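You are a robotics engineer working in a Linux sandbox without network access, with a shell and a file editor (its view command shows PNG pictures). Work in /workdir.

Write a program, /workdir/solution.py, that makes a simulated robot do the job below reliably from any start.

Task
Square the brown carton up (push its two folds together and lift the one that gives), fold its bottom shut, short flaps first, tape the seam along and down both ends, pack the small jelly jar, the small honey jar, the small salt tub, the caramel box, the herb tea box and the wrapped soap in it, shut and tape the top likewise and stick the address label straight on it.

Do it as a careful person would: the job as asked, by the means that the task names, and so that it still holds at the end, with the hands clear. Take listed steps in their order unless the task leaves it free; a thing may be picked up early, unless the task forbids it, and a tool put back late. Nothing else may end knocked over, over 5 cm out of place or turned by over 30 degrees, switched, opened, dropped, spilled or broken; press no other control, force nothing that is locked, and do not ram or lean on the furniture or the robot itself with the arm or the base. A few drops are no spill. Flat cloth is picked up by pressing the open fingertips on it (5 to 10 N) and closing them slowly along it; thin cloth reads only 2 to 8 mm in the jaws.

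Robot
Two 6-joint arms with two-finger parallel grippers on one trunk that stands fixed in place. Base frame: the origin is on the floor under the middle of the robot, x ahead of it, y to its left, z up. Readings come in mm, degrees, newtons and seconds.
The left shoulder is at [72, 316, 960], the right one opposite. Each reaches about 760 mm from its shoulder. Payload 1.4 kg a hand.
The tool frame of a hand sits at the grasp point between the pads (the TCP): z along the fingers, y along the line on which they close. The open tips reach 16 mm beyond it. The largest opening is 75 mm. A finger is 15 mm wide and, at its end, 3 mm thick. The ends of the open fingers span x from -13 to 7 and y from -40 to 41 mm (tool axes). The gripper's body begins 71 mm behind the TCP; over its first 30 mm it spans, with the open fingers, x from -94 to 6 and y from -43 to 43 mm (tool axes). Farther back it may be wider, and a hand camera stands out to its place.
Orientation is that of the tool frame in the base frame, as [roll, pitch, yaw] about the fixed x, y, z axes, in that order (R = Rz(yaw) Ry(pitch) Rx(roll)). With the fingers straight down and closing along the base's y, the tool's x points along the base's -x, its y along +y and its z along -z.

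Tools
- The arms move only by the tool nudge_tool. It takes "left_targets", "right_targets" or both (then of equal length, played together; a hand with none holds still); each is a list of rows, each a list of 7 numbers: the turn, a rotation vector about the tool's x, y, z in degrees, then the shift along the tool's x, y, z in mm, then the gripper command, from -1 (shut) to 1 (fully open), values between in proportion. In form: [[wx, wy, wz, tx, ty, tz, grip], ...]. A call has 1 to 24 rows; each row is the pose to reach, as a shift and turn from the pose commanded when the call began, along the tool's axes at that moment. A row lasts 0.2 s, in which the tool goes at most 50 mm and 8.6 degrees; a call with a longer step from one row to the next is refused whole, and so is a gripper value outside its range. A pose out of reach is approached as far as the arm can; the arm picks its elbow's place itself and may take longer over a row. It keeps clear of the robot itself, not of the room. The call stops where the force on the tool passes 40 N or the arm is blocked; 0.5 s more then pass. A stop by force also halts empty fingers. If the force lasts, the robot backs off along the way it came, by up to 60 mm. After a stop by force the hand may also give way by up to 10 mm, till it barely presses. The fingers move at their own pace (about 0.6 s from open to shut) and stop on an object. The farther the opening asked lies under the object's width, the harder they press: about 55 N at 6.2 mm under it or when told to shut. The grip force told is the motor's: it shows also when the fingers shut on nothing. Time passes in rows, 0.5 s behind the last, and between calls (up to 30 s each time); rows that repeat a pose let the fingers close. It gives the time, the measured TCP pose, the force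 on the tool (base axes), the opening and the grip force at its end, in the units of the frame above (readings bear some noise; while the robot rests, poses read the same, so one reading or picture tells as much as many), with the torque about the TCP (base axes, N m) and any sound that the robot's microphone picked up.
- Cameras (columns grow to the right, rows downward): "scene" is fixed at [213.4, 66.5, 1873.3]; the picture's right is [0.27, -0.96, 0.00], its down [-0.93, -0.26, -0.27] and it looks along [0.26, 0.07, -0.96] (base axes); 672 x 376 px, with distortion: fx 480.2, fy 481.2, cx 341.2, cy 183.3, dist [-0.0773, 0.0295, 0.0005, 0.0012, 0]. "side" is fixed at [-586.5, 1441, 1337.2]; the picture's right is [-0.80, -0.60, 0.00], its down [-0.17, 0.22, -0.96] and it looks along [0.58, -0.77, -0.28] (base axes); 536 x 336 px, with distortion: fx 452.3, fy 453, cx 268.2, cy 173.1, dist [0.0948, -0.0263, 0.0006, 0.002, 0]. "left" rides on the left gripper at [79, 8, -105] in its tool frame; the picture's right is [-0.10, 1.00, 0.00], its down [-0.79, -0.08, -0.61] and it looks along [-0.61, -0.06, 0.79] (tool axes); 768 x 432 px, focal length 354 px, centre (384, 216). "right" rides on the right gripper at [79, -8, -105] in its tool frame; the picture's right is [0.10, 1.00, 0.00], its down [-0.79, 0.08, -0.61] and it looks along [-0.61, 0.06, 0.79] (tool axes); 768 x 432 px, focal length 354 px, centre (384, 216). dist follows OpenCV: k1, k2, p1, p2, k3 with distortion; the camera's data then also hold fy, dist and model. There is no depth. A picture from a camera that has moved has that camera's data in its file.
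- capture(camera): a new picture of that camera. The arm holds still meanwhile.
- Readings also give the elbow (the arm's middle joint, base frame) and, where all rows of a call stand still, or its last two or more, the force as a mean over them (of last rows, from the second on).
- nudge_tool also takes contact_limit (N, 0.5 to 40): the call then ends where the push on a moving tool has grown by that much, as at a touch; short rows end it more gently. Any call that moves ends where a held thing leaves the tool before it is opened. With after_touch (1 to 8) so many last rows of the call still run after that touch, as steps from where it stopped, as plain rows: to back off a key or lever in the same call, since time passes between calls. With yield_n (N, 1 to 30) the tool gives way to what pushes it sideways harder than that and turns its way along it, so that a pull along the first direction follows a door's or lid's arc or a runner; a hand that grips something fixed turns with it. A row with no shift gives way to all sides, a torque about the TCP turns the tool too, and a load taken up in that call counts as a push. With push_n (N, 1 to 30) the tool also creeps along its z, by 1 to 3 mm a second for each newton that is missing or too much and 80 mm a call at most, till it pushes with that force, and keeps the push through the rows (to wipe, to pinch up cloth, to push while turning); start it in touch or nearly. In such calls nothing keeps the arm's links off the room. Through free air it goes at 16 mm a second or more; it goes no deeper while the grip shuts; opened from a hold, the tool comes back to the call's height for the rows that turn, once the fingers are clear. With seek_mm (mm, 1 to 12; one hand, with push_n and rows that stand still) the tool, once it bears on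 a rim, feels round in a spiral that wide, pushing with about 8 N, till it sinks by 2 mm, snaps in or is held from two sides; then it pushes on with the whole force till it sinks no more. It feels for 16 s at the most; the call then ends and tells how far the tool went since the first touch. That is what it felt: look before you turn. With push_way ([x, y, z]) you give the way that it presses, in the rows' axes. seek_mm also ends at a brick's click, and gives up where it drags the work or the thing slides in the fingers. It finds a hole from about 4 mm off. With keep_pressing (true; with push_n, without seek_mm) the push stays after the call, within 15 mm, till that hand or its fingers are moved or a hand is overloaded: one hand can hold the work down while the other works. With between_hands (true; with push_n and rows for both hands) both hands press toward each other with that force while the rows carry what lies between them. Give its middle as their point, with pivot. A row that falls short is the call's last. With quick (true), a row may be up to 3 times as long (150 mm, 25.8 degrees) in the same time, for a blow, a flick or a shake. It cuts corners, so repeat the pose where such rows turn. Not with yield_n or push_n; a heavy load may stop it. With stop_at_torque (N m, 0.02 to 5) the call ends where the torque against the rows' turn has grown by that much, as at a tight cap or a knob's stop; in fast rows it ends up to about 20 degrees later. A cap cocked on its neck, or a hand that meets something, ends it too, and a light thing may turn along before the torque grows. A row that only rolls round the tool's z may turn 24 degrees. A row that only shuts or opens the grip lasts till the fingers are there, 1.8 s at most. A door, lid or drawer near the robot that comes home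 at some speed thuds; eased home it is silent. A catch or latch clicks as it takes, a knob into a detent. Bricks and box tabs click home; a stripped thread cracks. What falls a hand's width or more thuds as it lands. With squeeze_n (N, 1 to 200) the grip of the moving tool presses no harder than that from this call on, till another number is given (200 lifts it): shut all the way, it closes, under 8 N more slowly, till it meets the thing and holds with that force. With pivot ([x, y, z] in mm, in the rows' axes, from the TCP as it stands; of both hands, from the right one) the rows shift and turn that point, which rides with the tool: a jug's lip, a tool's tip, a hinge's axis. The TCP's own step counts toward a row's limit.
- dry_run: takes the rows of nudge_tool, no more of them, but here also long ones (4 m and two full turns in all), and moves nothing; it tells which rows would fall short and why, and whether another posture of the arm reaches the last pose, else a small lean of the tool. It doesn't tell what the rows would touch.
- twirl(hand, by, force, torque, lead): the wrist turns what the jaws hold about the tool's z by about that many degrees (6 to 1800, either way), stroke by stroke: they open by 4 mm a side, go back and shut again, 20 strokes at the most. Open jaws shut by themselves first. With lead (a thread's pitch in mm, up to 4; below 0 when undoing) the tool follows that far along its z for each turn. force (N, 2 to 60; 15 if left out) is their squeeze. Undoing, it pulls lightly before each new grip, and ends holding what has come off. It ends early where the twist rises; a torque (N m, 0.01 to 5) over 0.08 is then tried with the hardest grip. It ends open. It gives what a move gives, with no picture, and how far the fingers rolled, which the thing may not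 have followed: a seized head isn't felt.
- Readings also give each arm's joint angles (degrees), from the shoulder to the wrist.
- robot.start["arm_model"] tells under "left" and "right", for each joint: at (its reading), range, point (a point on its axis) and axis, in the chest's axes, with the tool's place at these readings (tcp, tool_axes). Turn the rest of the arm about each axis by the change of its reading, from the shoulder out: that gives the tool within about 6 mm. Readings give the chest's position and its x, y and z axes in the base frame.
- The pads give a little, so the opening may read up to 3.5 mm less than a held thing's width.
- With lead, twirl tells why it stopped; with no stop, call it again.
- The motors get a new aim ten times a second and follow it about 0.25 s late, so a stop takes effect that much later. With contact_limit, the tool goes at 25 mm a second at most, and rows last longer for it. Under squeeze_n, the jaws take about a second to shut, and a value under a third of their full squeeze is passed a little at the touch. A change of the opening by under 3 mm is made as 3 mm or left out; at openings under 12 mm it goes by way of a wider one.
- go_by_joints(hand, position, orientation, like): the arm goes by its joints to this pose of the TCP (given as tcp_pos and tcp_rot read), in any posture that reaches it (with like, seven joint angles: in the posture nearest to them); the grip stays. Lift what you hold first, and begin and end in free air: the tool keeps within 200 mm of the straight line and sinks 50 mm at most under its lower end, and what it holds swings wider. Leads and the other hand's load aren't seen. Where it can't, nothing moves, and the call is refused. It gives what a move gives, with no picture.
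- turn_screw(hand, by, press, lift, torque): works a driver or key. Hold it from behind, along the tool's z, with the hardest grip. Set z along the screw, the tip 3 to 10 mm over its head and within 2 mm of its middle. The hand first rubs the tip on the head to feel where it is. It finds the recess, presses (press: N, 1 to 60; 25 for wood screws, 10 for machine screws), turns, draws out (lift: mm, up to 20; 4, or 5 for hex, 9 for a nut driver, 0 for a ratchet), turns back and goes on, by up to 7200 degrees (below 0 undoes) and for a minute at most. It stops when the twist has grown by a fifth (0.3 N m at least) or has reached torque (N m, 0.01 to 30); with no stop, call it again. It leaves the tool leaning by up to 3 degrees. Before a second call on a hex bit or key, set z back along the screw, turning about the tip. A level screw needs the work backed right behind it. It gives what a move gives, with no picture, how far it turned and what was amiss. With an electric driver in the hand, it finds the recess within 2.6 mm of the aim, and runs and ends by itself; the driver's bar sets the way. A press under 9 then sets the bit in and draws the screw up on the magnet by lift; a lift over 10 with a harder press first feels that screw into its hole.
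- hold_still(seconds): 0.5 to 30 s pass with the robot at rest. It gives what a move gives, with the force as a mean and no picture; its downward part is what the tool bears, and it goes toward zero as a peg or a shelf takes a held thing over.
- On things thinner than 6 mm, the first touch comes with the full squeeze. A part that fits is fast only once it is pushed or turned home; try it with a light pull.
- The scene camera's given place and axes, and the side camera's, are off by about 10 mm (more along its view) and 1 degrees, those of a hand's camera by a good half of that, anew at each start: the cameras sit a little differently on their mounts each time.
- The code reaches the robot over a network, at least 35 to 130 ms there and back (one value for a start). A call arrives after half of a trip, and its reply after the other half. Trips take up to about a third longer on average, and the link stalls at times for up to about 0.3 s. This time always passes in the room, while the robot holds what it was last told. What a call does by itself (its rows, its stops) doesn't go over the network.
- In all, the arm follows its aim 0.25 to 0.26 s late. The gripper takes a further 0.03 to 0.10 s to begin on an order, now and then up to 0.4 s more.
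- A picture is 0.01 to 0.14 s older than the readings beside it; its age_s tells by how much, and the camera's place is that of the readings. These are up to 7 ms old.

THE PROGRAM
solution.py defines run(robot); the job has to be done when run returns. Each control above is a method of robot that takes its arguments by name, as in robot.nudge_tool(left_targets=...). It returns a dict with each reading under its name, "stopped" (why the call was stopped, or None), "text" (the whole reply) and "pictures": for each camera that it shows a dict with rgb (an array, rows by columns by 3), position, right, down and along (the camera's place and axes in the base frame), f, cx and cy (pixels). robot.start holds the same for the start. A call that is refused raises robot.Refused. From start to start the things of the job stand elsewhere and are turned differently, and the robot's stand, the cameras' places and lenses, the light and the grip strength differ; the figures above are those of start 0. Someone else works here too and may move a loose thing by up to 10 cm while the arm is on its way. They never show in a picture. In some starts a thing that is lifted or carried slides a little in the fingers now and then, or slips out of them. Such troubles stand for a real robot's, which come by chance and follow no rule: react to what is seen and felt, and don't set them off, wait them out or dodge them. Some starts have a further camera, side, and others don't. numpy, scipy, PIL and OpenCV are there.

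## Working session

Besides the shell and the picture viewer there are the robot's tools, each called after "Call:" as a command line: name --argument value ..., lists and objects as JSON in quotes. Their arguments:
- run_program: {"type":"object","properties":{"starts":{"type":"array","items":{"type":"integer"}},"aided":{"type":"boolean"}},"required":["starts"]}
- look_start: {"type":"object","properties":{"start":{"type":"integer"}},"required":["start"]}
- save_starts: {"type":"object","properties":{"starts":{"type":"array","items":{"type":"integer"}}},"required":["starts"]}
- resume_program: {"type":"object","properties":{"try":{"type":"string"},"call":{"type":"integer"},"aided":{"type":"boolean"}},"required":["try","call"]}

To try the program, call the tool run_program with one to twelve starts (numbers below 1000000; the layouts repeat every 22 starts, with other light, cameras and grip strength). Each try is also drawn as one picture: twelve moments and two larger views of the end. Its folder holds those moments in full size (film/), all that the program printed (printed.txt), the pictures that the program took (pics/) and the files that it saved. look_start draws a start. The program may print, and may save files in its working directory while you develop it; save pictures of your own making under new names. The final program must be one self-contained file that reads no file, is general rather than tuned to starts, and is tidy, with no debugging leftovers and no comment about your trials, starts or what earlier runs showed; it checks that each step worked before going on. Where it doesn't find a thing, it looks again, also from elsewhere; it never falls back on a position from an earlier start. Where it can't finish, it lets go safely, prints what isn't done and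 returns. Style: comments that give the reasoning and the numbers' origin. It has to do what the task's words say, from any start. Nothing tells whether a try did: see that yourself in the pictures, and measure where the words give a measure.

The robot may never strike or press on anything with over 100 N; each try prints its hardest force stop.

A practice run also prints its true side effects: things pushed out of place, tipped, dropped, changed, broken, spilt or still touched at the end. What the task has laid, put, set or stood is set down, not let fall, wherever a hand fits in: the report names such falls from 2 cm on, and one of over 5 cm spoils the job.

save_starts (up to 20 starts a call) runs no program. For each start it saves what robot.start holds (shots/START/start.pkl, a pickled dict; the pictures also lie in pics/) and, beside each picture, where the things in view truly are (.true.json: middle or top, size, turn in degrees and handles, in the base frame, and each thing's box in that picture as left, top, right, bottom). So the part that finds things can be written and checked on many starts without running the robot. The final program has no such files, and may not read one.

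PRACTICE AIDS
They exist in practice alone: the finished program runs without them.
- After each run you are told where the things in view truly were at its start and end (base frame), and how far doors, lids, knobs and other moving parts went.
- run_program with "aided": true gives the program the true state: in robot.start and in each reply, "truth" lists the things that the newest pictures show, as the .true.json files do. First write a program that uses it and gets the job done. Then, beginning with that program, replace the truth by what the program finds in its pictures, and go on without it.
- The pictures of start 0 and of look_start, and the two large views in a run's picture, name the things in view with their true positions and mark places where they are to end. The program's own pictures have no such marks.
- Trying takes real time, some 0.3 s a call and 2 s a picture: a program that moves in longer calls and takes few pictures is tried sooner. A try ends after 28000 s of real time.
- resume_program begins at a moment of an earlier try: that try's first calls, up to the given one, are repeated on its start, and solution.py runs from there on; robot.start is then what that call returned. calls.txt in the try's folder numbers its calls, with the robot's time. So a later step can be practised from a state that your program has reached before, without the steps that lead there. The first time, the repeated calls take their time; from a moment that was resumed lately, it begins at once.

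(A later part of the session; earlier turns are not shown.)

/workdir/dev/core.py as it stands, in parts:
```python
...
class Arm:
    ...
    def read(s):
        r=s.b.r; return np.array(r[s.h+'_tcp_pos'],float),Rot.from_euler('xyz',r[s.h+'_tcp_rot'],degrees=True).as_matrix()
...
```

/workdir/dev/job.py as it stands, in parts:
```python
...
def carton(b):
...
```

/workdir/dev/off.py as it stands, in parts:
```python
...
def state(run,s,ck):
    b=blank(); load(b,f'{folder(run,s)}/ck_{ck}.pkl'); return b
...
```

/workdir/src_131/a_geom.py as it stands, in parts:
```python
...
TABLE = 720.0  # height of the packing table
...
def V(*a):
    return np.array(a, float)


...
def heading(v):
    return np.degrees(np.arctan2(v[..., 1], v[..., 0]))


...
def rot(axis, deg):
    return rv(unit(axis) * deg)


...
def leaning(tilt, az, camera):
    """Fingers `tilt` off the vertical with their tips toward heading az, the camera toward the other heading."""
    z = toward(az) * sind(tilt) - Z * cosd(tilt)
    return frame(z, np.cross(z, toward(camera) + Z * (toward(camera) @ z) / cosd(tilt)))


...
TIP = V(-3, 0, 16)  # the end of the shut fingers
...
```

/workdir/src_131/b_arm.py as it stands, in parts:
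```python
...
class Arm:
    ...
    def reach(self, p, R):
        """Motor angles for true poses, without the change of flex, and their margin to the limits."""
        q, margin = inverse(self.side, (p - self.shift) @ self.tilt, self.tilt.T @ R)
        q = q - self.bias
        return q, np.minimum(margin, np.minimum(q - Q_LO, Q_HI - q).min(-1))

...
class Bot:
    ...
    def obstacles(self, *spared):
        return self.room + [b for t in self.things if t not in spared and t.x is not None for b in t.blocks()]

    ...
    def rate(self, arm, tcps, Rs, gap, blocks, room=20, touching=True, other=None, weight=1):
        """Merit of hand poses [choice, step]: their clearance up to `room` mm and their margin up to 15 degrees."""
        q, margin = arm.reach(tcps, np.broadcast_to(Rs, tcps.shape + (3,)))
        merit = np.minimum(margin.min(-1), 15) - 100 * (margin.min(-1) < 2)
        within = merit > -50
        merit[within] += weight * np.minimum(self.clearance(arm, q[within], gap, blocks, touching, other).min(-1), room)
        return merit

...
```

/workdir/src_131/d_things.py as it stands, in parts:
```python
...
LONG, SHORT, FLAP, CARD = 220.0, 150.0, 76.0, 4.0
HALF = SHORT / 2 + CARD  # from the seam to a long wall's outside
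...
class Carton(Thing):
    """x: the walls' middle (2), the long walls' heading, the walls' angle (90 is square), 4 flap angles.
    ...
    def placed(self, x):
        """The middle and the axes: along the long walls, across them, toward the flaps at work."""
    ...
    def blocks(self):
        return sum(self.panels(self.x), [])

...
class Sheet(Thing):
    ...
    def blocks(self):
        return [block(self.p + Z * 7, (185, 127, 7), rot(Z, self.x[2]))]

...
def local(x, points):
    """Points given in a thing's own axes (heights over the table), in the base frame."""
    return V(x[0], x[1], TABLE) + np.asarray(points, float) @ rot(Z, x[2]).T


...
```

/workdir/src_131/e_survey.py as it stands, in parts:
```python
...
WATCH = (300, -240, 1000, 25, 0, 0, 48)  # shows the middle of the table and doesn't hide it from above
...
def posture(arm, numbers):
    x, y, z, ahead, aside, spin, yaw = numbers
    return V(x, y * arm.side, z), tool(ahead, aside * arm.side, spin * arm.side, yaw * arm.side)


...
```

```bash
cd /workdir; cat src/b_arm.py
```

```text
# =====================================================================================
# Driving the arms. The joints are springs around their command, so a push is made by
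# commanding the deflection that it needs, and is felt as the deflection that is left.
# =====================================================================================
STIFFNESS = V(80, 80, 80, 10, 10, 10)  # N m per radian
STICTION = V(.25, .6, .55, .42, .42, .42)  # degrees that a joint stops short of its command
PLAY = V(.1, .07, .03, .05, .06, .06)  # degrees that a link trails its motor

# An arm's error against its readings: joint offsets, flex (degrees per N m), the shift and
# the tilt of its foot, the shift and the turn of its camera. Usual values and their spread:
OFFSET, FLEX, FOOT, TILT, CAM_SHIFT, CAM_TURN = (slice(0, 6), slice(6, 12), slice(12, 15), slice(15, 17),
                                                 slice(17, 20), slice(20, 23))
USUAL_ERROR = np.r_[0, -.5, .5, 0, 0, 0, [.08] * 3, [.65] * 3, 0, 0, 1, 0, -.8, [0] * 6]
ERROR_SPREAD = np.r_[.8, 1, 1, 2.3, 2, 2, [.04] * 3, [.3] * 3, 3, 3, 2, .3, .3, [5] * 3, [.5] * 3]


def opening(mm):
    """The gripper command for this gap."""
    return mm / 37.5 - 1


class Arm:
    def __init__(self, bot, name):
        self.bot, self.name, self.side = bot, name, -1 if name == 'left' else 1
        self.usual, self.spread = USUAL_ERROR.copy(), ERROR_SPREAD.copy()
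        self.error = self.usual.copy()
        # The readings are true to some mm with the hand upright over the middle of its work.
        self.home_q = inverse(self.side, V(450, -200 * self.side, 780), tool())[0]
        self.home_torque = own_weight(self.side, self.home_q)
        self.load = None  # the weight in hand (N) and its middle in tool axes
        self.held = None  # balls that cover the thing in hand
        self.lost_at = None  # where the hand was when that last slipped out
        self.grip, self.push, self.lag = 1.0, None, np.zeros(6)
        self.recalibrate()
        self.resync()

    @property
    def gap(self):
        return self.bot.reading[self.name + '_finger_gap']

    @property
    def pushing(self):
        return 0 * X if self.push is None else self.push[0]

    @property
    def behind(self):
        return norm(self.pose()[0] - self.aim[0])

    def joints(self):
        """The motors' angles, from the pose reading, which has the finer steps."""
        r = self.bot.reading
        R = Rotation.from_euler('xyz', r[self.name + '_tcp_rot'], degrees=True).as_matrix()
        return inverse(self.side, V(*r[self.name + '_tcp_pos']), R)[0]

    def foot(self, error):
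        """The tilt and the shift that take the ideal arm to the real one."""
        T = rv(np.r_[error[TILT], 0])
        bent = self.home_q + error[OFFSET] + error[FLEX] * self.home_torque
        return T, forward(self.side, self.home_q)[0] + error[FOOT] - T @ forward(self.side, bent)[0]

    def recalibrate(self):
        self.tilt, self.shift = self.foot(self.error)
        self.bias = self.error[OFFSET] + self.error[FLEX] * self.home_torque

    def resync(self):
        """After a stop, the controller's command is where the arm stands, give or take the friction."""
        q = self.joints()
        self.push, self.trim, self.lag, self.adrift = None, 0 * X, np.zeros(6), True
        self.command, self.goal, self.aim = q + self.deflection(q, None), q, self.pose()

    def burden(self, q, push):
        """Joint torques from the load in hand and from the push (force, point) being made."""
        torque = np.zeros(6)
        if self.load:
            torque -= lever(self.side, q, self.load[1]) @ Z * self.load[0]
        if push is not None:
            torque -= lever(self.side, q, push[1]) @ push[0]
        return torque

    def deflection(self, q, push):
        return -np.degrees(self.burden(q, push) / STIFFNESS)

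    def torque(self, q, push=None):
        return own_weight(self.side, q) + self.burden(q, push)

    def real(self, q, push=None):
        """The true pose at these motor angles."""
        p, R, _ = forward(self.side, q + self.error[OFFSET] + self.error[FLEX] * self.torque(q, push))
        return self.tilt @ p + self.shift, self.tilt @ R

    def pose(self):
        return self.real(self.joints() - PLAY * self.lag / STICTION, self.push)

    def at(self, point):
        p, R = self.pose()
        return p + R @ point

    def reach(self, p, R):
        """Motor angles for true poses, without the change of flex, and their margin to the limits."""
        q, margin = inverse(self.side, (p - self.shift) @ self.tilt, self.tilt.T @ R)
        q = q - self.bias
        return q, np.minimum(margin, np.minimum(q - Q_LO, Q_HI - q).min(-1))

    def motors(self, p, R, push=None):
        q = self.reach(p, R)[0]
        return q - self.error[FLEX] * (self.torque(q, push) - self.home_torque)

    def reaching(self, R, *places, point=0 * X):
        """These tool axes, leant outward as little as gives the joints 6 degrees to spare at all the places."""
        axis = np.cross(places[0] - base(self.side), Z)
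        return max((rot(axis, lean) @ R for lean in range(0, 50, 3)),
                   key=lambda A: min(6, *(self.reach(p - A @ point, A)[1] for p in places)))

    def within_reach(self, to, R, point):
        """These tool axes, or leaning ones if the place is out of their reach."""
        if self.reach(to - R @ point, R)[1] < -6:
            R = self.reaching(R, to, point=point)
        if self.reach(to - R @ point, R)[1] < -8:
            raise Failed(f'the {self.name} hand cannot reach {to.round()}')
        return R

    def balls(self, q=None, gap=None):
        q = self.goal if q is None else q
        middles, radii = arm_balls(self.side, q + self.bias, (self.grip + 1) * 37.5 if gap is None else gap, self.held)
        return middles @ self.tilt.T + self.shift, radii

    def detours(self, q):
        """q itself, and postures near it with the hand drawn up, back or out."""
        p, R, _ = forward(self.side, q)
        out = unit((p - base(self.side)) * LEVEL)
        aside = np.cross(out, Z) * self.side
        found = [q]
        for d in (Z * 50, Z * 100, Z * 170, -R[:, 2] * 50, -R[:, 2] * 100, Z * 90 - out * 70, Z * 150 - out * 120,
                  Z * 110 + aside * 110):
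            x = q
            for _ in range(4):  # damped least squares, in which a degree counts as 1.2 mm
                axes, origins, p1, R1 = joint_axes(self.side, x)
                M = np.c_[np.radians(np.cross(axes, p1 - origins)), axes * 1.2]
                x = x + np.linalg.solve(M @ M.T + 0.5 * np.eye(6), M @ np.r_[p + d - p1, rotvec(R @ R1.T) * 1.2])
                x = np.clip(x, np.maximum(Q_LO + 6, V(-180, -180, 40, -180, -180, -180)), Q_HI - 6)
            found.append(x)
        return np.array(found)

    def felt(self, point=TIP):
        """The force that the hand exerts at this point of the tool."""
        q = self.joints()
        torque = np.radians(self.command - q - self.deflection(q, None)) * STIFFNESS
        trust = 1 / (np.radians(STICTION) * STIFFNESS)
        return np.linalg.lstsq(lever(self.side, q, point) * trust[:, None], torque * trust, rcond=None)[0]

    def steer(self, way, point=TIP, most=15, rows=1, rolling=False, slack=0):
        """Rows to a waypoint as a stiff arm would go: the push is put right by what it has lacked so far.

        When rolling, that is done only across the waypoint's own push. Friction leaves errors of some mm,
        which are not worth a hard push where the arm is stiff: hence the slack, in mm per N.
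        """
        to, R, grip, force = way
        force = self.pushing - self.trim if force is None else force
        across = np.eye(3) - rolling * np.outer(force, force) / (force @ force + 1e-6)
        M = lever(self.side, self.joints(), point)
        give = 1000 * M.T @ (M / STIFFNESS[:, None]) + slack * np.eye(3)
        error = across @ (self.aim[0] + self.aim[1] @ point - self.at(point))
        push = force + across @ (self.trim + np.linalg.solve(give, error))
        push = push * min(1, most / (norm(push) + 1e-6))
        return [(*row[:4], push - force) for row in self.plan([(to, R, grip, push)], point, rows=rows)]

    def plan(self, ways, point=0 * X, step=44, turn=7.8, rows=None, by_joints=False):
        """Rows along waypoints (where `point` of the tool goes, tool axes, grip, push there).

        What a waypoint leaves out, or gives as None, stays as it was.
        """
        (p0, R0), grip, push, out = self.aim, self.grip, self.push, []
        for way in ways:
            to, R, new_grip, force = (*way, None, None, None)[:4]
            start = p0 + R0 @ point
            to = start if to is None else to
            R = self.within_reach(to, R0 if R is None else R, point)
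            p, spin = to - R @ point, rotvec(R0.T @ R)
            grip = grip if new_grip is None else new_grip
            before = 0 * X if push is None else push[0]
            push = push if force is None else (force, point if point.any() else TIP)
            qa, qb = self.motors(p0, R0), self.motors(p, R)
            count = rows or max(1, int(np.ceil(max(norm(to - start) / step, norm(p - p0) / step, norm(spin) / turn,
                                                   abs(qb - qa).max() / turn * by_joints))))
            for t in np.arange(1, count + 1) / count:
                now = None if push is None else (before + (push[0] - before) * t, push[1])
                Rt = R0 @ rv(spin * t)
                q = qa + (qb - qa) * t if by_joints else self.motors(start + (to - start) * t - Rt @ point, Rt, now)
                out.append((q, grip, now, (p, R), 0 * X))
            p0, R0 = p, R
        return out


class Bot:
    def __init__(self, robot):
        self.robot, self.reading = robot, robot.start
        self.left, self.right = self.arms = Arm(self, 'left'), Arm(self, 'right')
        self.scene_error, self.greys = np.zeros(6), {}
        self.heard = ''
        # The plate that carries both shoulders; the controller refuses to come near it.
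        self.room = [block((42, 0, 872), (130, 430, 30))]
        self.things, self.gun_home = [], None

    def other(self, arm):
        return self.right if arm is self.left else self.left

    def call(self, name, **arguments):
        reply = getattr(self.robot, name)(**arguments)
        if 'left_tcp_pos' in reply:
            self.reading = reply
        self.heard += ' '.join(line for line in reply['text'].split('\n') if 'heard' in line)
        return reply

    def look(self, arm=None):
        """A new picture from this hand, or from the scene camera."""
        name = arm.name if arm else 'scene'
        return View(self.call('capture', camera=name)['pictures'][name], self, arm)

    def play(self, plans, **options):
        """Plays the arms' rows together. Tells whether they ran to their end."""
        count = max(map(len, plans.values()))
        commands = {}
        for arm, plan in plans.items():
            commands[arm] = []
            for q, grip, push, aim, trim in plan + plan[-1:] * (count - len(plan)):
                arm.lag = np.clip(arm.lag + q - arm.goal, -STICTION, STICTION)
                command = np.clip(q + arm.deflection(q, push) + arm.lag * (1 + PLAY / STICTION), Q_LO + 1.5, Q_HI - 1.5)
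                command[2] = max(command[2], FORE_BEND + 16)
                commands[arm].append((command, grip))
                arm.goal, arm.grip, arm.push, arm.aim, arm.trim = q, grip, push, aim, trim
        rows, last = {arm: [] for arm in plans}, {arm: arm.command for arm in plans}
        for i in range(count):
            parts = 1  # a row may go 50 mm and 8.6 degrees
            for arm in plans:
                p, R, _ = forward(arm.side, np.array([last[arm], commands[arm][i][0]]))
                parts = max(parts, int(np.ceil(max(norm(p[1] - p[0]) / 46, norm(rotvec(R[0].T @ R[1])) / 8))))
            for arm in plans:
                q, grip = commands[arm][i]
                rows[arm] += [(last[arm] + (q - last[arm]) * j / parts, grip) for j in range(1, parts + 1)]
                last[arm] = q
        return all(self.send({arm: part[i:i + 24] for arm, part in rows.items()}, options)
                   for i in range(0, len(rows[arm]), 24))

    def send(self, rows, options):
        """One call of rows (joint command, grip). Where it ends early, the arms take up from where they are."""
        targets, paths = {}, {}
        for arm, part in rows.items():
            paths[arm] = np.array([arm.command] + [q for q, _ in part])
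            p, R, _ = forward(arm.side, paths[arm])
            targets[arm.name + '_targets'] = np.c_[rotvec(R[0].T @ R[1:]), (p[1:] - p[0]) @ R[0], [g for _, g in part]].tolist()
            arm.command = paths[arm][-1]
        reply = self.call('nudge_tool', **targets, **options)
        short = {arm: re.search(r'row (\d+).*?short by ([\d.]+) mm', str(text)) for arm in rows
                 for key, text in reply.items() if key.startswith(arm.name) and 'out of reach' in key}
        if not reply['stopped'] and not short:
            return True
        last = [int(match[1]) for match in short.values() if match and not reply['stopped']]
        for arm in self.arms if reply['stopped'] else paths:  # a stop also ends the resting arm's push
            arm.resync()
            if re.search(arm.name + r' hand\W+the held thing left', str(reply['stopped'])):
                arm.lost_at = arm.aim[0]
            if last:  # the row that fell short was the last one, and its command stays
                before, after = paths[arm][min(last) - 1:min(last) + 1]
                step = norm(forward(arm.side, after)[0] - forward(arm.side, before)[0])
                arm.command = after + (before - after) * min(1, float(short[arm][2]) / (step + 0.1) if short.get(arm) else 0)
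        return False

    def anchor(self, arm):
        """Rows are relative, and a stop leaves their origin in doubt. A move by joints is absolute and settles it."""
        p, R, _ = forward(arm.side, arm.command)
        try:
            self.call('go_by_joints', hand=arm.name, position=p.tolist(), like=list(self.reading[arm.name + '_joint angles']),
                      orientation=Rotation.from_matrix(R).as_euler('xyz', degrees=True).tolist())
            arm.adrift = False
        except self.robot.Refused:
            pass

    def move(self, arm, to=None, R=None, grip=None, force=None, **how):
        return self.play({arm: arm.plan([(to, R, grip, force)], **how)})

    def move_both(self, left, right, **how):
        """Both hands go to their waypoints in step."""
        ways = dict(zip(self.arms, (left, right)))
        how.setdefault('rows', max(len(arm.plan([way], **how)) for arm, way in ways.items()))
        return self.play({arm: arm.plan([way], **how) for arm, way in ways.items()})

    def creep(self, arm, ways, point=TIP, answer=None, jam=np.inf, **how):
        """Steers through waypoints, one call each, unless it lags by `jam` mm. answer(push) gives the other arm's rows."""
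        for way in ways:
            rows = arm.steer(way, point, **how)
            self.play({arm: rows, self.other(arm): answer(rows[-1][2][0])} if answer else {arm: rows})
            if arm.behind > jam:
                return False
        return True

    def obstacles(self, *spared):
        return self.room + [b for t in self.things if t not in spared and t.x is not None for b in t.blocks()]

    def clearance(self, arm, q, gap, blocks, touching=False, other=None):
        """How near the arm comes to anything at q[..., 6]. The finger ends may be meant to touch."""
        middles, radii = arm.balls(q, gap)
        d = middles[..., 2] - TABLE
        for box in blocks:
            d = np.minimum(d, block_distance(middles, box))
        if touching:
            d[..., FINGER_ENDS] = 99
        for middle, radius in zip(*(other or self.other(arm).balls())):
            d = np.minimum(d, norm(middles - middle) - radius - 10)
        return (d - radii).min(-1)

    def rate(self, arm, tcps, Rs, gap, blocks, room=20, touching=True, other=None, weight=1):
        """Merit of hand poses [choice, step]: their clearance up to `room` mm and their margin up to 15 degrees."""
        q, margin = arm.reach(tcps, np.broadcast_to(Rs, tcps.shape + (3,)))
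        merit = np.minimum(margin.min(-1), 15) - 100 * (margin.min(-1) < 2)
        within = merit > -50
        merit[within] += weight * np.minimum(self.clearance(arm, q[within], gap, blocks, touching, other).min(-1), room)
        return merit

    def route(self, arm, to, R, grip=None, point=0 * X, spared=()):
        """Rows to a pose, by way of the two detours that keep best clear of everything (30 mm if they can)."""
        grip = arm.grip if grip is None else grip
        gap, blocks = (max(grip, arm.grip) + 1) * 37.5, self.obstacles(*spared)
        R = arm.within_reach(to, R, point)
        goal = arm.reach(to - R @ point, R)[0]

        def cost(qa, qb, count):
            q = qa[..., None, :] + (qb - qa)[..., None, :] * np.linspace(0, 1, count)[:, None]
            p, Rs, _ = forward(arm.side, q)
            turn = np.arccos(np.clip(((Rs[..., 1:, :, :] * Rs[..., :-1, :, :]).sum((-1, -2)) - 1) / 2, -1, 1))
            rows = np.maximum(norm(np.diff(p, axis=-2)) / 44, np.degrees(turn) / 7.8).sum(-1)
            near = np.maximum(0, 30 - self.clearance(arm, q, gap, blocks))
            return rows * (1 + (near ** 2 / 60 + 3 * np.maximum(0, near - 24)).mean(-1)) + 0.3 * (rows > 0.01)

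        outs, ins = arm.detours(arm.reach(*arm.aim)[0]), arm.detours(goal)
        total = cost(outs[0], outs, 5)[:, None] + cost(outs[:, None], ins[None], 12) + cost(ins, goal, 5)
        i, j = np.unravel_index(total.argmin(), total.shape)
        ways = [arm.real(q) for q in [outs[i]] * bool(i) + [ins[j]] * bool(j)] + [(to - R @ point, R)]
        pace = 0.55 if arm.load and arm.load[0] > 3 else 1  # the gun is long and heavy, and is carried gently
        return arm.plan([(*way, grip, 0 * X) for way in ways], step=44 * pace, turn=7.8 * pace, by_joints=True)

    def go(self, arm, to, R, grip=None, **how):
        """Goes to a pose in free air."""
        for _ in range(3):
            rows = self.route(arm, to, R, grip, **how)
            if self.play({arm: rows}) or norm(arm.aim[0] - rows[-1][3][0]) < 12:
                if arm.adrift or (abs(arm.joints() - arm.goal) > 3 * STICTION).any():
                    self.anchor(arm)
                return
        raise Failed(f'the {arm.name} arm was stopped on its way')
```

```bash
cd /workdir; grep -n "^places" runs/132_start180/log.txt; sed -n 40,75p src/g_open.py; sed -n 55,71p src/j_turn.py; grep -h -A3 "^beside 4\|^beside 3" runs/12[0-9]_*/log.txt runs/13*/log.txt | grep -h "beside\|brace<\|meet" | cut -c1-110 | paste - - | awk '{print $2,$3,$0}' | cut -c1-230 | sort -k2 -n | head -20; for f in runs/12[0-9]_*/log.txt; do echo $f $(grep -c "shove<.*|" $f); done | awk '$2>0'
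```

```text
25:places [ 432. -101. -106.] [480. -45. -32.] [440. -35. -32.] [500. -55. -32.] [480. -55. -32.] [460.   5. -32.] [ 489. -481.   47.] None
def rate_room(xs, points, blocks, enough):
    gaps = V(*[distance(local(x, points), blocks).min() for x in xs])
    return np.minimum(gaps, enough) + 10 * np.minimum(gaps - 12, 0)


def choose_places(bot):
    """Where the carton stands for each piece of work.

    For taping, the seam has to run at about -32 degrees: then the gun reaches both ends and the left hand still fits
    beside it. Each place is the one near the best for the arms that the board, the feeder and the table's edge leave.
    """
    L, R, blocks = bot.left, bot.right, bot.obstacles(bot.carton, bot.gun, *bot.items)
    xs, bot.places = grid(np.arange(420, 541, 10), np.arange(-155, 41, 10), (-28, -32, -36, -40)), {}
    free = rate_room(xs, rim(130, 82, 40), blocks[1:], 30) - 0.6 * np.maximum(0, bot.edge + 100 - xs[:, 0])

    def choose(work, best, *ratings):
        merit = free - 0.12 * norm((xs - best) * V(1, 1, 6)) + sum(ratings)
        bot.places[work] = xs[merit.argmax()]

    def rate(arm, pose, gap):
        return rate_poses(bot, arm, map(pose, cartons), gap, blocks)

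    for end, state, best in (('bottom', 'on flaps', (470, -45, -32)), ('top', 'upright', (500, -55, -32))):
        cartons = [Carton((*x, 90, 0, 0, 0, 0), state) for x in xs]
        in_the_way = np.maximum(0, 0.08 * xs[:, 1] - xs[:, 2] - 29)  # beyond that line, the left arm is in the gun's way
        choose(end, best, -3 * in_the_way, rate(R, lambda c: gun_hand(c, END + 15, DOWN, 96), 24),
               rate(R, lambda c: gun_hand(c, -END, DOWN, 38), 24), rate(R, first_pinch, 75) * (end == 'bottom'))
        choose('folding ' + end, bot.places[end], rate(L, flap_grip, 20), rate(L, sweep_end, 75))
    choose('packing', (460, 5, -32), rate(L, flap_grip, 20), 0.3 * rate(R, lambda c: flap_grip(c, 1), 20))


def standing_zone(bot):
    """What the carton sweeps as it is swung round at its places."""
    return [block(local(x, 0 * X), (125, 125, 99), rot(Z, turn)) for x in bot.places.values() for turn in (0, 30, 60)]


            break
    for step in ((height, lean, 0, 2), (height + 3, lean, 0), (height + 20, lean + 10, 25)):
        pinch(along, *step)
    recognise(bot, Carton((*local(carton.x, X * 66)[:2], carton.x[2], 90, 0, 0, 0, 0), 'on end'), carton)


def turn_over(bot):
    for _ in range(6):
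        if bot.carton.state == 'upright':
            return
        if bot.carton.state == 'on flaps':
            shove(bot, bot.places['bottom'] + 12 * X)  # nearer, the hand's camera meets the robot's body
            tip_over(bot)
        elif stand(bot, bot.right, bot.places['packing'], 'upright'):
            let_go(bot, bot.right)
            recognise(bot, bot.carton)
    raise Failed('the carton could not be turned over')
565 left    ! 565  left hand : row 7 (row 7: the arm would meet the other arm; short by 7.0 mm and 1.0 degrees)	#565 t741 brace<tape | l [518 -53 896] e[0 0 0] f[  0.8  -1.7 -19.5] g0
t1008 brace<tape #788 t1008 brace<tape | l [ 503 -152  833] e[-2  0  6] f[  0.6  -1.6 -20.4] g0	beside 49.53041267190337 55.184661185511644 [480.9 -76.3 899. ] [-0.  -0.6 -0.8]
t1097 brace<tape #841 t1097 brace<tape | l [498 -45 834] e[-4 -3  7] f[  0.9  -1.2 -20.4] g0	beside 45.12993736976794 40.81079965894985 [492.2 -42.7 899. ] [-0.  -0.6 -0.8]
t401 brace<tape #305 t401 brace<tape | l [488 -49 907] e[-4 -6  8] f[  1.   -0.6 -20.5] g0	beside 46.53041267190337 45.48191373072497 [516.4 -48.9 827. ] [-0.  -0.6 -0.8]
t427 brace<tape #316 t427 brace<tape | l [485 -41 907] e[-4 -1  8] f[  0.6  -1.9 -21.6] g0	beside 45.129937369767894 39.29513420566589 [479.4 -45.2 899. ] [-0.  -0.6 -0.8]
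t479 brace<tape #357 t479 brace<tape | l [497 -58 909] e[-3 -4  9] f[  0.8  -1.1 -20.9] g0	beside 43.70013309377931 26.727591111357327 [489.1 -39.9 899. ] [-0.1 -0.6 -0.8]
t577 brace<tape #423 t577 brace<tape | l [475 -47 907] e[-4 -2  8] f[  0.6  -1.5 -21.1] g0	beside 45.12993736976815 39.865872319021435 [502.4 -41.8 827. ] [-0.  -0.6 -0.8]
t893 brace<tape #709 t893 brace<tape | l [512 -52 834] e[-4 -3  7] f[  0.9  -1.1 -20.7] g0	beside 40.94982951761027 35.84736154321858 [523.5 -56.6 899. ] [ 0.2 -0.6 -0.8]
t904 brace<tape #722 t904 brace<tape | l [499 -63 836] e[-3  0  9] f[  0.9  -1.9 -20.2] g0	beside 46.53041267190337 47.23726783054957 [500.4 -53.6 899. ] [-0.  -0.6 -0.8]
43.21981081708048 29.38743473740263 beside 43.21981081708048 29.38743473740263 [470.5 -66.  899. ] [-0.1 -0.6 -0.8]	#297 t393 brace<tape | l [465 -68 906] e[-6 -1  7] f[ -0.4  -0.3 -20.7] g0
45.12993736976839 40.02042064498069 beside 45.12993736976839 40.02042064498069 [501.8 -38.8 827. ] [-0.  -0.6 -0.8]	#728 t975 brace<tape | l [500 -40 836] e[-1 -1  9] f[  0.6  -1.8 -20.9] g0
40.94982951761051 40.85331921032967 beside 40.94982951761051 40.85331921032967 [496.6 -58.6 899. ] [ 0.2 -0.6 -0.8]	#319 t416 brace<tape | l [496 -60 909] e[-1 -1 10] f[  0.8  -1.7 -20. ] g0
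45.129937369767994 41.920691026459764 beside 45.129937369767994 41.920691026459764 [484.8 -39.7 899. ] [-0.  -0.6 -0.8]	#358 t494 brace<tape | l [479 -43 909] e[-5 -3 10] f[  0.8  -1.2 -21. ] g0
49.53041267190337 42.00165032037617 beside 49.53041267190337 42.00165032037617 [485.6 -54.1 899. ] [-0.  -0.6 -0.8]	#313 t425 brace<tape | l [480 -56 909] e[-6 -2  9] f[  0.7  -1.3 -20.6] g0
49.53041267190337 42.56763425822494 beside 49.53041267190337 42.56763425822494 [518.4 -58.4 827. ] [-0.  -0.6 -0.8]	#703 t875 brace<tape | l [513 -62 832] e[-5 -3  5] f[  0.6  -0.6 -20. ] g0
45.12993736976815 42.57619738070251 beside 45.12993736976815 42.57619738070251 [508.5 -44.2 827. ] [-0.  -0.6 -0.8]	#726 t939 brace<tape | l [505 -46 832] e[-3 -1  5] f[  0.   -0.7 -20.2] g0
45.129937369768264 42.60049414118724 beside 45.129937369768264 42.60049414118724 [486.3 -44.9 899. ] [-0.  -0.6 -0.8]	#317 t435 brace<tape | l [482 -47 909] e[-4 -2  9] f[  0.4  -1.2 -20.8] g0
49.53041267190337 42.671854538013335 beside 49.53041267190337 42.671854538013335 [518.8 -68.4 827. ] [-0.  -0.6 -0.8]	#729 t906 brace<tape | l [514 -72 831] e[-4 -3  3] f[  0.3  -0.3 -19.7] g0
49.53041267190337 43.021901074869945 beside 49.53041267190337 43.021901074869945 [493. -53. 899.] [-0.  -0.6 -0.8]	#486 t652 brace<tape | l [487 -57 907] e[-5 -3  8] f[  0.8  -1.  -20.7] g0
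49.53041267190337 43.355612893128395 beside 49.53041267190337 43.355612893128395 [497.5 -48.7 899. ] [-0.  -0.6 -0.8]	#307 t421 brace<tape | l [492 -54 907] e[-5 -5  8] f[  1.   -0.8 -20.6] g0
runs/122_start121/log.txt 7
runs/122_start122/log.txt 6
runs/122_start123/log.txt 12
runs/122_start124/log.txt 6
runs/122_start126/log.txt 6
runs/122_start127/log.txt 18
runs/122_start128/log.txt 5
runs/122_start129/log.txt 15
runs/122_start130/log.txt 6
runs/122_start131/log.txt 6
runs/122_start141/log.txt 11
runs/125_start129/log.txt 11
runs/125_start137/log.txt 31
runs/125_start148/log.txt 26
runs/125_start149/log.txt 5
runs/125_start153/log.txt 6
runs/125_start4328/log.txt 5
runs/127_start138/log.txt 30
runs/127_start160/log.txt 15
runs/127_start167/log.txt 5
runs/127_start168/log.txt 5
runs/127_start169/log.txt 14
runs/127_start6/log.txt 5
```

```bash
cd /workdir; cat > /tmp/t.py <<'E'
exec(open('/workdir/dev/off.py').read())
bot=state(132,180,'seal'); carton=bot.carton
for a in bot.arms:
    p,R=posture(a,WATCH); a.goal=a.reach(p,R)[0]; a.aim=(p,R)
for x,state_ in (((497,-58,-30),'on flaps'),((514,-64,-34),'on flaps'),((470,-40,-32),'on flaps'),((520,-70,-32),'upright')):
  carton.x=np.r_[x,90,88,88,52,57.]; carton.state=state_
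  spots = V(*[(along, side * HALF, carton.placed(carton.x)[0][2] - TABLE - 12) for along in (-80, 80) for side in (-1, 1)])
  spots = np.r_[spots, spots[:2] * Z + V(-X, X) * (LONG / 2 + CARD)]
  ps, inwards = local(carton.x, spots), V(Y, -Y, Y, -Y, X, -X) @ rot(Z, carton.x[2]).T
  print(x,state_)
  for p,inward in zip(ps,inwards):
    depth=20
    P=[(tilt,az,camera) for tilt in (-15, 5, 30, 45, 60) for az in range(-60, 61, 30) for camera in range(0, 360, 30)]
    Rs = V(*[leaning(tilt, heading(inward) + az, camera) for tilt,az,camera in P])
    there = bot.obstacles(carton) + Carton(np.r_[carton.x[:2] + inward[:2] * depth, carton.x[2:]], carton.state).blocks()
    merits = V(*[np.minimum(bot.rate(arm, (p - inward * 20 - Rs @ TIP)[:, None], Rs[:, None], 0, bot.obstacles()),
                                bot.rate(arm, (p + inward * depth - Rs @ TIP)[:, None], Rs[:, None], 0, there, 10) + 10)
                     for arm in bot.arms])
    i, j = np.unravel_index(merits.argmax(), merits.shape)
    arm=bot.arms[i]; print('  ',p.round(),merits[i,j].round(),arm.name,P[j],'margin',arm.reach(p-inward*20-Rs[j]@TIP,Rs[j])[1].round())
E
python3 /tmp/t.py; grep -n "def leaning" -A8 src/a_geom.py
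```

```text
(497, -58, -30) on flaps
   [388. -86. 834.] 35.0 right (30, 0, 120) margin 36.0
   [467.  50. 834.] 35.0 left (30, 30, 210) margin 32.0
   [ 527. -166.  834.] 35.0 right (30, 0, 90) margin 22.0
   [606. -30. 834.] 29.0 left (45, 60, 240) margin 15.0
   [398.  -1. 834.] 35.0 left (45, -30, 60) margin 45.0
   [ 596. -115.  834.] 1.0 right (-15, 60, 90) margin 15.0
(514, -64, -34) on flaps
   [404. -85. 834.] 35.0 right (45, -30, 120) margin 24.0
   [492.  46. 834.] 35.0 left (30, 30, 240) margin 23.0
   [ 536. -174.  834.] 35.0 right (30, 0, 90) margin 22.0
   [624. -43. 834.] 19.0 left (60, 60, 150) margin 5.0
   [419.  -0. 834.] 35.0 left (45, -30, 60) margin 50.0
   [ 609. -128.  834.] -5.0 right (-15, 60, 90) margin 10.0
(470, -40, -32) on flaps
   [360. -65. 834.] 35.0 right (45, -30, 120) margin 17.0
   [444.  69. 834.] 35.0 left (30, 30, 210) margin 34.0
   [ 496. -149.  834.] 35.0 right (45, -30, 120) margin 42.0
   [580. -15. 834.] 31.0 left (45, 60, 240) margin 21.0
   [373.  20. 834.] 35.0 left (45, -30, 60) margin 38.0
   [ 567. -100.  834.] 31.0 right (60, -60, 120) margin 11.0
(520, -70, -32) upright
   [410. -95. 762.] 35.0 left (45, -60, 60) margin 42.0
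   [494.  39. 762.] 35.0 left (30, 30, 210) margin 18.0
   [ 546. -179.  762.] 35.0 right (30, -30, 90) margin 20.0
   [630. -45. 762.] 19.0 left (60, 60, 120) margin 12.0
   [423. -10. 762.] 35.0 left (45, -30, 60) margin 50.0
   [ 617. -130.  762.] -3.0 right (-15, 60, 90) margin 12.0
89:def leaning(tilt, az, camera):
90-    """Fingers `tilt` off the vertical with their tips toward heading az, the camera toward the other heading."""
91-    z = toward(az) * sind(tilt) - Z * cosd(tilt)
92-    return frame(z, np.cross(z, toward(camera) + Z * (toward(camera) @ z) / cosd(tilt)))
93-
94-
95-def block(middle, half, axes=np.eye(3)):
96-    return np.asarray(middle, float), np.asarray(half, float), axes
97-
```

```bash
cd /workdir; cat src/l_label.py; sed -n 1,55p src/j_turn.py; for f in runs/12[2-9]_*/log.txt; do echo $f $(grep "^places" $f | grep -o "\[[^]]*\]" | sed -n '2p;4p' | tr -s ' ' | tr '\n' ' ') $(awk '/CKPT seal2? call/{f=1} f&&/recognise/{print $0; f=0}' $f | grep -o "\[[^]]*\]$" | cut -c1-20 | tr -s ' '); done
```

```text
# =====================================================================================
# The label. It is taken by the end that overhangs its feeder, and laid along one long flap as the instructions show.
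# =====================================================================================
FREE = 99.0  # its length beyond the fingertips
SAG = 13.0  # how much steeper than the fingers it hangs
SPOT = V(0, 33, 0)  # its middle on the carton's top


def label_axes(az, lean, side):
    return frame(toward(az) * cosd(lean) - Z * sind(lean), side * Z)


def take_label(bot):
    """Takes the label over the carton. Tells on which side of the hand its face is."""
    L, label, carton = bot.left, bot.label, bot.carton

    def way(lean, side):
        p, d = local(label.x, (57 - FREE, 0, label.height)), toward(label.x[2])
        return V(p - d * 28 + Z * 8, p - d * 18, p, p + d * 15 + Z * 60, p + d * 15 + Z * 110), label_axes(label.x[2], lean, side)

    def merit(lean, side):
        ps, R = way(lean, side)
        return bot.rate(L, (ps - R @ TIP)[None], R, 36, bot.obstacles(label))[0] - 0.3 * lean

    for _ in range(3):
        lean, side = max(((lean, side) for lean in range(15, 46, 5) for side in (1, -1)), key=lambda choice: merit(*choice))
        hover(bot, label, lambda: {L: (way(lean, side)[0][0], way(lean, side)[1], opening(36), TIP)})
        ps, R = way(lean, side)
        bot.play({L: L.plan([(p, R) for p in ps[1:3]], TIP, step=10)})
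        bot.play({L: L.plan([(None, None, -1)])}, squeeze_n=200)
        bot.play({L: L.plan([(p,) for p in ps[3:]], TIP, step=12)})
        L.held = V(*[(*(TIP + V(x, 0, z)), 22) for x in (-20, 20) for z in (20, 50, 80)])
        hover(bot, carton, lambda: {L: (over_label(carton, 30 + SAG) + Z * 25, label_axes(carton.x[2], 30, side), None, TIP)},
              [bot.right])
        total, count = sightings([bot.look()], white, local(label.x, label.probes()[0][0]))
        LOG('   feeder', total.sum(), count.sum())  #D
        if total.sum() <= 0.3 * count.sum():
            return side
        L.held = None
    raise Failed('the label did not come off its feeder')


def on_top(carton, along, left=0, up=0):
    """A point given from the middle of the label's place."""
    return carton.top + rot(Z, carton.x[2]) @ (SPOT + V(along, left, up))


def over_label(carton, slope):
    """The fingertips' place when the label's far end is on its spot and the label rises from there at this slope."""
    return on_top(carton, 57 - FREE * cosd(slope), up=3 + FREE * sind(slope))


def lay_label(bot, side):
    """The far end touches first. From then on the fingers come down round it, so that the label neither drags nor buckles.

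    The right fingertips hold it while the left ones slip off.
    """
    L, R, carton = bot.left, bot.right, bot.carton
    lt(bot, 'scene', 'right')  #D
    bot.play({L: L.plan([(over_label(carton, slope), label_axes(carton.x[2], 30, side)) for slope in (30 + SAG, 35, 26, 17, 9, 2)],
                        TIP, rows=3)})
    L.held = None
    A = R.reaching(leaning(30, carton.x[2] + 120, carton.x[2] - 60), on_top(carton, 40), on_top(carton, 40, up=35), point=TIP)
    bot.go(R, on_top(carton, 40, up=35), A, -1, point=TIP)
    bot.play({R: R.plan([(on_top(carton, 40), None, None, -2 * Z), (None, None, None, -8 * Z)], TIP, rows=3)})
    bot.move(L, over_label(carton, 2) + Z * 6, grip=opening(14), point=TIP, rows=3)
    bot.move(L, over_label(carton, 2) + Z * 8 - toward(carton.x[2]) * 45, point=TIP, step=8)
    lift(bot, L, R, height=30)
    lt(bot, 'scene', 'left')  #D


def rub_label(bot, side):
    """Rubs the label on in lines as wide as a finger. That would drag the carton, so the right hand weighs it down."""
    L, R, carton = bot.left, bot.right, bot.carton
    A, drag, spot = label_axes(carton.x[2], 45, side), -2 * toward(carton.x[2]), on_top(carton, 75, -75)
    bot.move(R, spot + Z * 25, R.reaching(R.aim[1], spot, point=TIP), point=TIP)
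    bot.play({R: R.plan([(spot, None, None, -2 * Z), (None, None, None, -18 * Z)], TIP, rows=3)})
    spot = R.at(TIP)
    for left in (0, 15, -15, 30, -30):
        bot.move(L, on_top(carton, 52, left, 18), A, -1, point=TIP)
        bot.play({L: L.plan([(on_top(carton, 52, left, 1), A, None, -Z), (None, None, None, -5 * Z)]
                            + [(on_top(carton, along, left, 1), None, None, drag - 5 * Z) for along in (25, 0, -25, -52)]
                            + [(on_top(carton, -58, left, 18), None, None, 0 * X)], TIP, rows=2)})
        if norm(R.at(TIP) - spot) > 10:
            break
    lift(bot, L, R, height=40)
    watch(bot, L, R)
    lt(bot, 'scene', 'left', 'right')  #D


def stick_label(bot):
    for _ in range(3):
        if astray(bot.carton, bot.places['top']) > 60:
            shift_parcel(bot, bot.places['top'])
    side = take_label(bot)
    lay_label(bot, side)
    rub_label(bot, side)
    follow(bot, bot.carton, None, *bot.arms)
    stuck = Label(bot.carton.top[2] - TABLE)
    seen = stuck.confirm([bot.look(camera) for camera in (None, *bot.arms)], [], on_top(bot.carton, 0) * LEVEL + Z * bot.carton.x[2])
    LOG('   label', seen, stuck.support, stuck.x - bot.carton.x[:3])  #D
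    if not seen or abs(stuck.x[2] - bot.carton.x[2]) > 8:
        raise Failed('the label does not lie straight on the carton')
# =====================================================================================
# Turning the carton over. On its flaps it offers nothing to grip, so it is pinched by its long walls
# and rolled onto its far end. The fingers' backs are slippery: the right hand bears it with the edge
# of a pad, and the left fingertip only backs that up. On end, it is taken by a flap.
# =====================================================================================
PAD = V(-3, -37.5, 16)  # the end of the right hand's outer pad
SQUEEZE = 6.0  # from about 9 N on, the soft arms twist aside
# The pinch, 30 mm from the top and the near end, as the carton rolls over the flaps' edge: how far along the
# seam from the carton's middle, how high, and how far the right hand leans back. It turns with the carton at first.
ROLL = ((-80, 149, 58), (-78, 175, 54), (-72, 205, 45), (-62, 231, 30), (-45, 250, 12), (-10, 245, 10), (25, 232, 10),
        (55, 215, 10), (75, 200, 10), (88, 187, 10))


def backing_axes(bot):
    """The left tool's axes against the seam. It leans well into its wall and stays beside what the carton sweeps."""
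    x, turn = bot.carton.x, rot(Z, bot.carton.x[2])
    Rs = V(*[rot(z, spin) @ frame(z, Y) for tilt in (45, 55, 65) for az in range(-90, -39, 10) for spin in range(0, 360, 20)
             for z in [toward(az) * sind(tilt) - Z * cosd(tilt)]])
    spots = local(x, [(along, HALF + off, height) for along, height, _ in ROLL[::3] for off in (0, 25)])
    swept = block(local(x, 150 * Z), (250, HALF, 200), turn)
    merit = bot.rate(bot.left, spots - (turn @ Rs @ TIP)[:, None], (turn @ Rs)[:, None], 0, fixtures(bot) + [swept], 12, other=((), ()))
    return Rs[(merit - 20 * Rs[:, 1, 2]).argmax()]


def bearing(x, along, height, lean, off):
    """The right pad's place and the tool axes. The pad bites while it is within about 40 degrees of the wall."""
    return (local(x, (along, -HALF - off, height)),
            rot(Z, x[2]) @ frame(Y * sind(40) + (X * sind(lean) - Z * cosd(lean)) * cosd(40), Y))


def first_pinch(carton):
    p, R = bearing(carton.x, *ROLL[0], 10)
    return p - R @ PAD, R


def tip_over(bot):
    L, R, carton = bot.left, bot.right, bot.carton
    backing = backing_axes(bot)

    def ways(along, height, lean, off=0, force=0):
        turn = rot(Z, carton.x[2])
        # Pushing a little higher, the left finger keeps its side from sagging.
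        return {L: (local(carton.x, (along, HALF + off, height + 6)), turn @ backing, -1, -force * turn[:, 1]),
                R: (*bearing(carton.x, along, height, lean, off), 1, force * turn[:, 1])}

    def pinch(*step):
        ran = bot.play({arm: arm.plan([way], point, rows=3) for (arm, way), point in zip(ways(*step).items(), (TIP, PAD))})
        return ran and abs(norm(L.at(TIP) - R.at(PAD)) - 2 * (HALF + step[3])) < 25

    hover(bot, carton, lambda: {arm: (*way[:3], point) for (arm, way), point in zip(ways(*ROLL[0], 24).items(), (TIP, PAD))}, within=15)
    for off, force in ((10, 0), (-1, 0), (0, 2), (0, SQUEEZE)):
        pinch(*ROLL[0], off, force)
    for along, height, lean in ROLL:
        if not pinch(along, height, lean, 0, SQUEEZE):
            break
runs/122_start121/log.txt [480. -45. -32.] [500. -55. -32.] [468. -37. -29. 88.
runs/122_start122/log.txt [480. -45. -32.] [500. -55. -32.] [476. -39. -29. 90. [506. -47. -32. 90.
runs/122_start123/log.txt [480. -45. -32.] [500. -55. -32.] [440. -32. -34. 87. [493. -52. -33. 90.
runs/122_start124/log.txt [480. -45. -32.] [500. -55. -32.] [488. -29. -26. 89. [506. -52. -32. 90.
runs/122_start125/log.txt [480. -45. -32.] [500. -55. -32.] [490. -50. -29. 88. [503. -50. -31. 90.
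runs/122_start126/log.txt [480. -45. -32.] [500. -55. -32.] [479. -37. -29. 87. [502. -48. -35. 90.
runs/122_start127/log.txt [480. -85. -36.] [500. -55. -32.] [472. -55. -31. 88. [509. -53. -33. 90.
runs/122_start128/log.txt [480. -45. -32.] [490. -85. -36.] [486. -32. -27. 87. [489. -71. -33. 90.
runs/122_start129/log.txt [480. -45. -32.] [500. -55. -32.] [468. -21. -28. 87. [495. -51. -31. 90.
runs/122_start130/log.txt [480. -45. -32.] [500. -55. -32.] [477. -43. -31. 88. [511. -49. -30. 90.
runs/122_start131/log.txt [480. -45. -32.] [500. -55. -32.] [480. -43. -29. 87. [506. -46. -29. 90.
runs/122_start141/log.txt [480. -45. -32.] [500. -55. -32.] [455. -35. -36. 88. [492. -51. -34. 90.
runs/125_start129/log.txt [480. -45. -32.] [500. -55. -32.] [474. -29. -28. 87. [488. -43. -32. 90.
runs/125_start137/log.txt [ 490. -135. -40.] [ 490. -145. -36.] [417. -89. -41. 89. [ 442. -114. -38.
runs/125_start148/log.txt [480. -45. -32.] [500. -55. -32.] [486. -33. -29. 88. [504. -54. -30. 90.
runs/125_start149/log.txt [480. -45. -32.] [500. -55. -32.] [489. -39. -28. 87. [509. -48. -31. 90.
runs/125_start153/log.txt [480. -45. -32.] [500. -55. -32.] [475. -37. -30. 88. [507. -50. -30. 90.
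runs/125_start4328/log.txt [480. -45. -32.] [500. -55. -32.] [492. -43. -25. 90. [502. -51. -30. 90.
runs/127_start138/log.txt [480. -45. -32.] [500. -55. -32.] [480. -47. -27. 87. [478. -68. -26. 90.
runs/127_start160/log.txt [480. -45. -32.] [500. -55. -32.] [484. -44. -26. 88. [511. -45. -25. 90.
runs/127_start167/log.txt [480. -45. -32.] [500. -55. -32.] [462. -33. -30. 88. [492. -52. -33. 90.
runs/127_start168/log.txt [480. -45. -32.] [500. -55. -32.] [481. -33. -26. 88.
runs/127_start169/log.txt [480. -45. -32.] [500. -55. -32.] [491. -31. -29. 88. [503. -48. -33. 90.
runs/127_start6/log.txt [480. -45. -32.] [500. -55. -32.] [496. -36. -28. 87. [502. -48. -32. 90.
runs/128_start160/log.txt
runs/129_start168/log.txt
```

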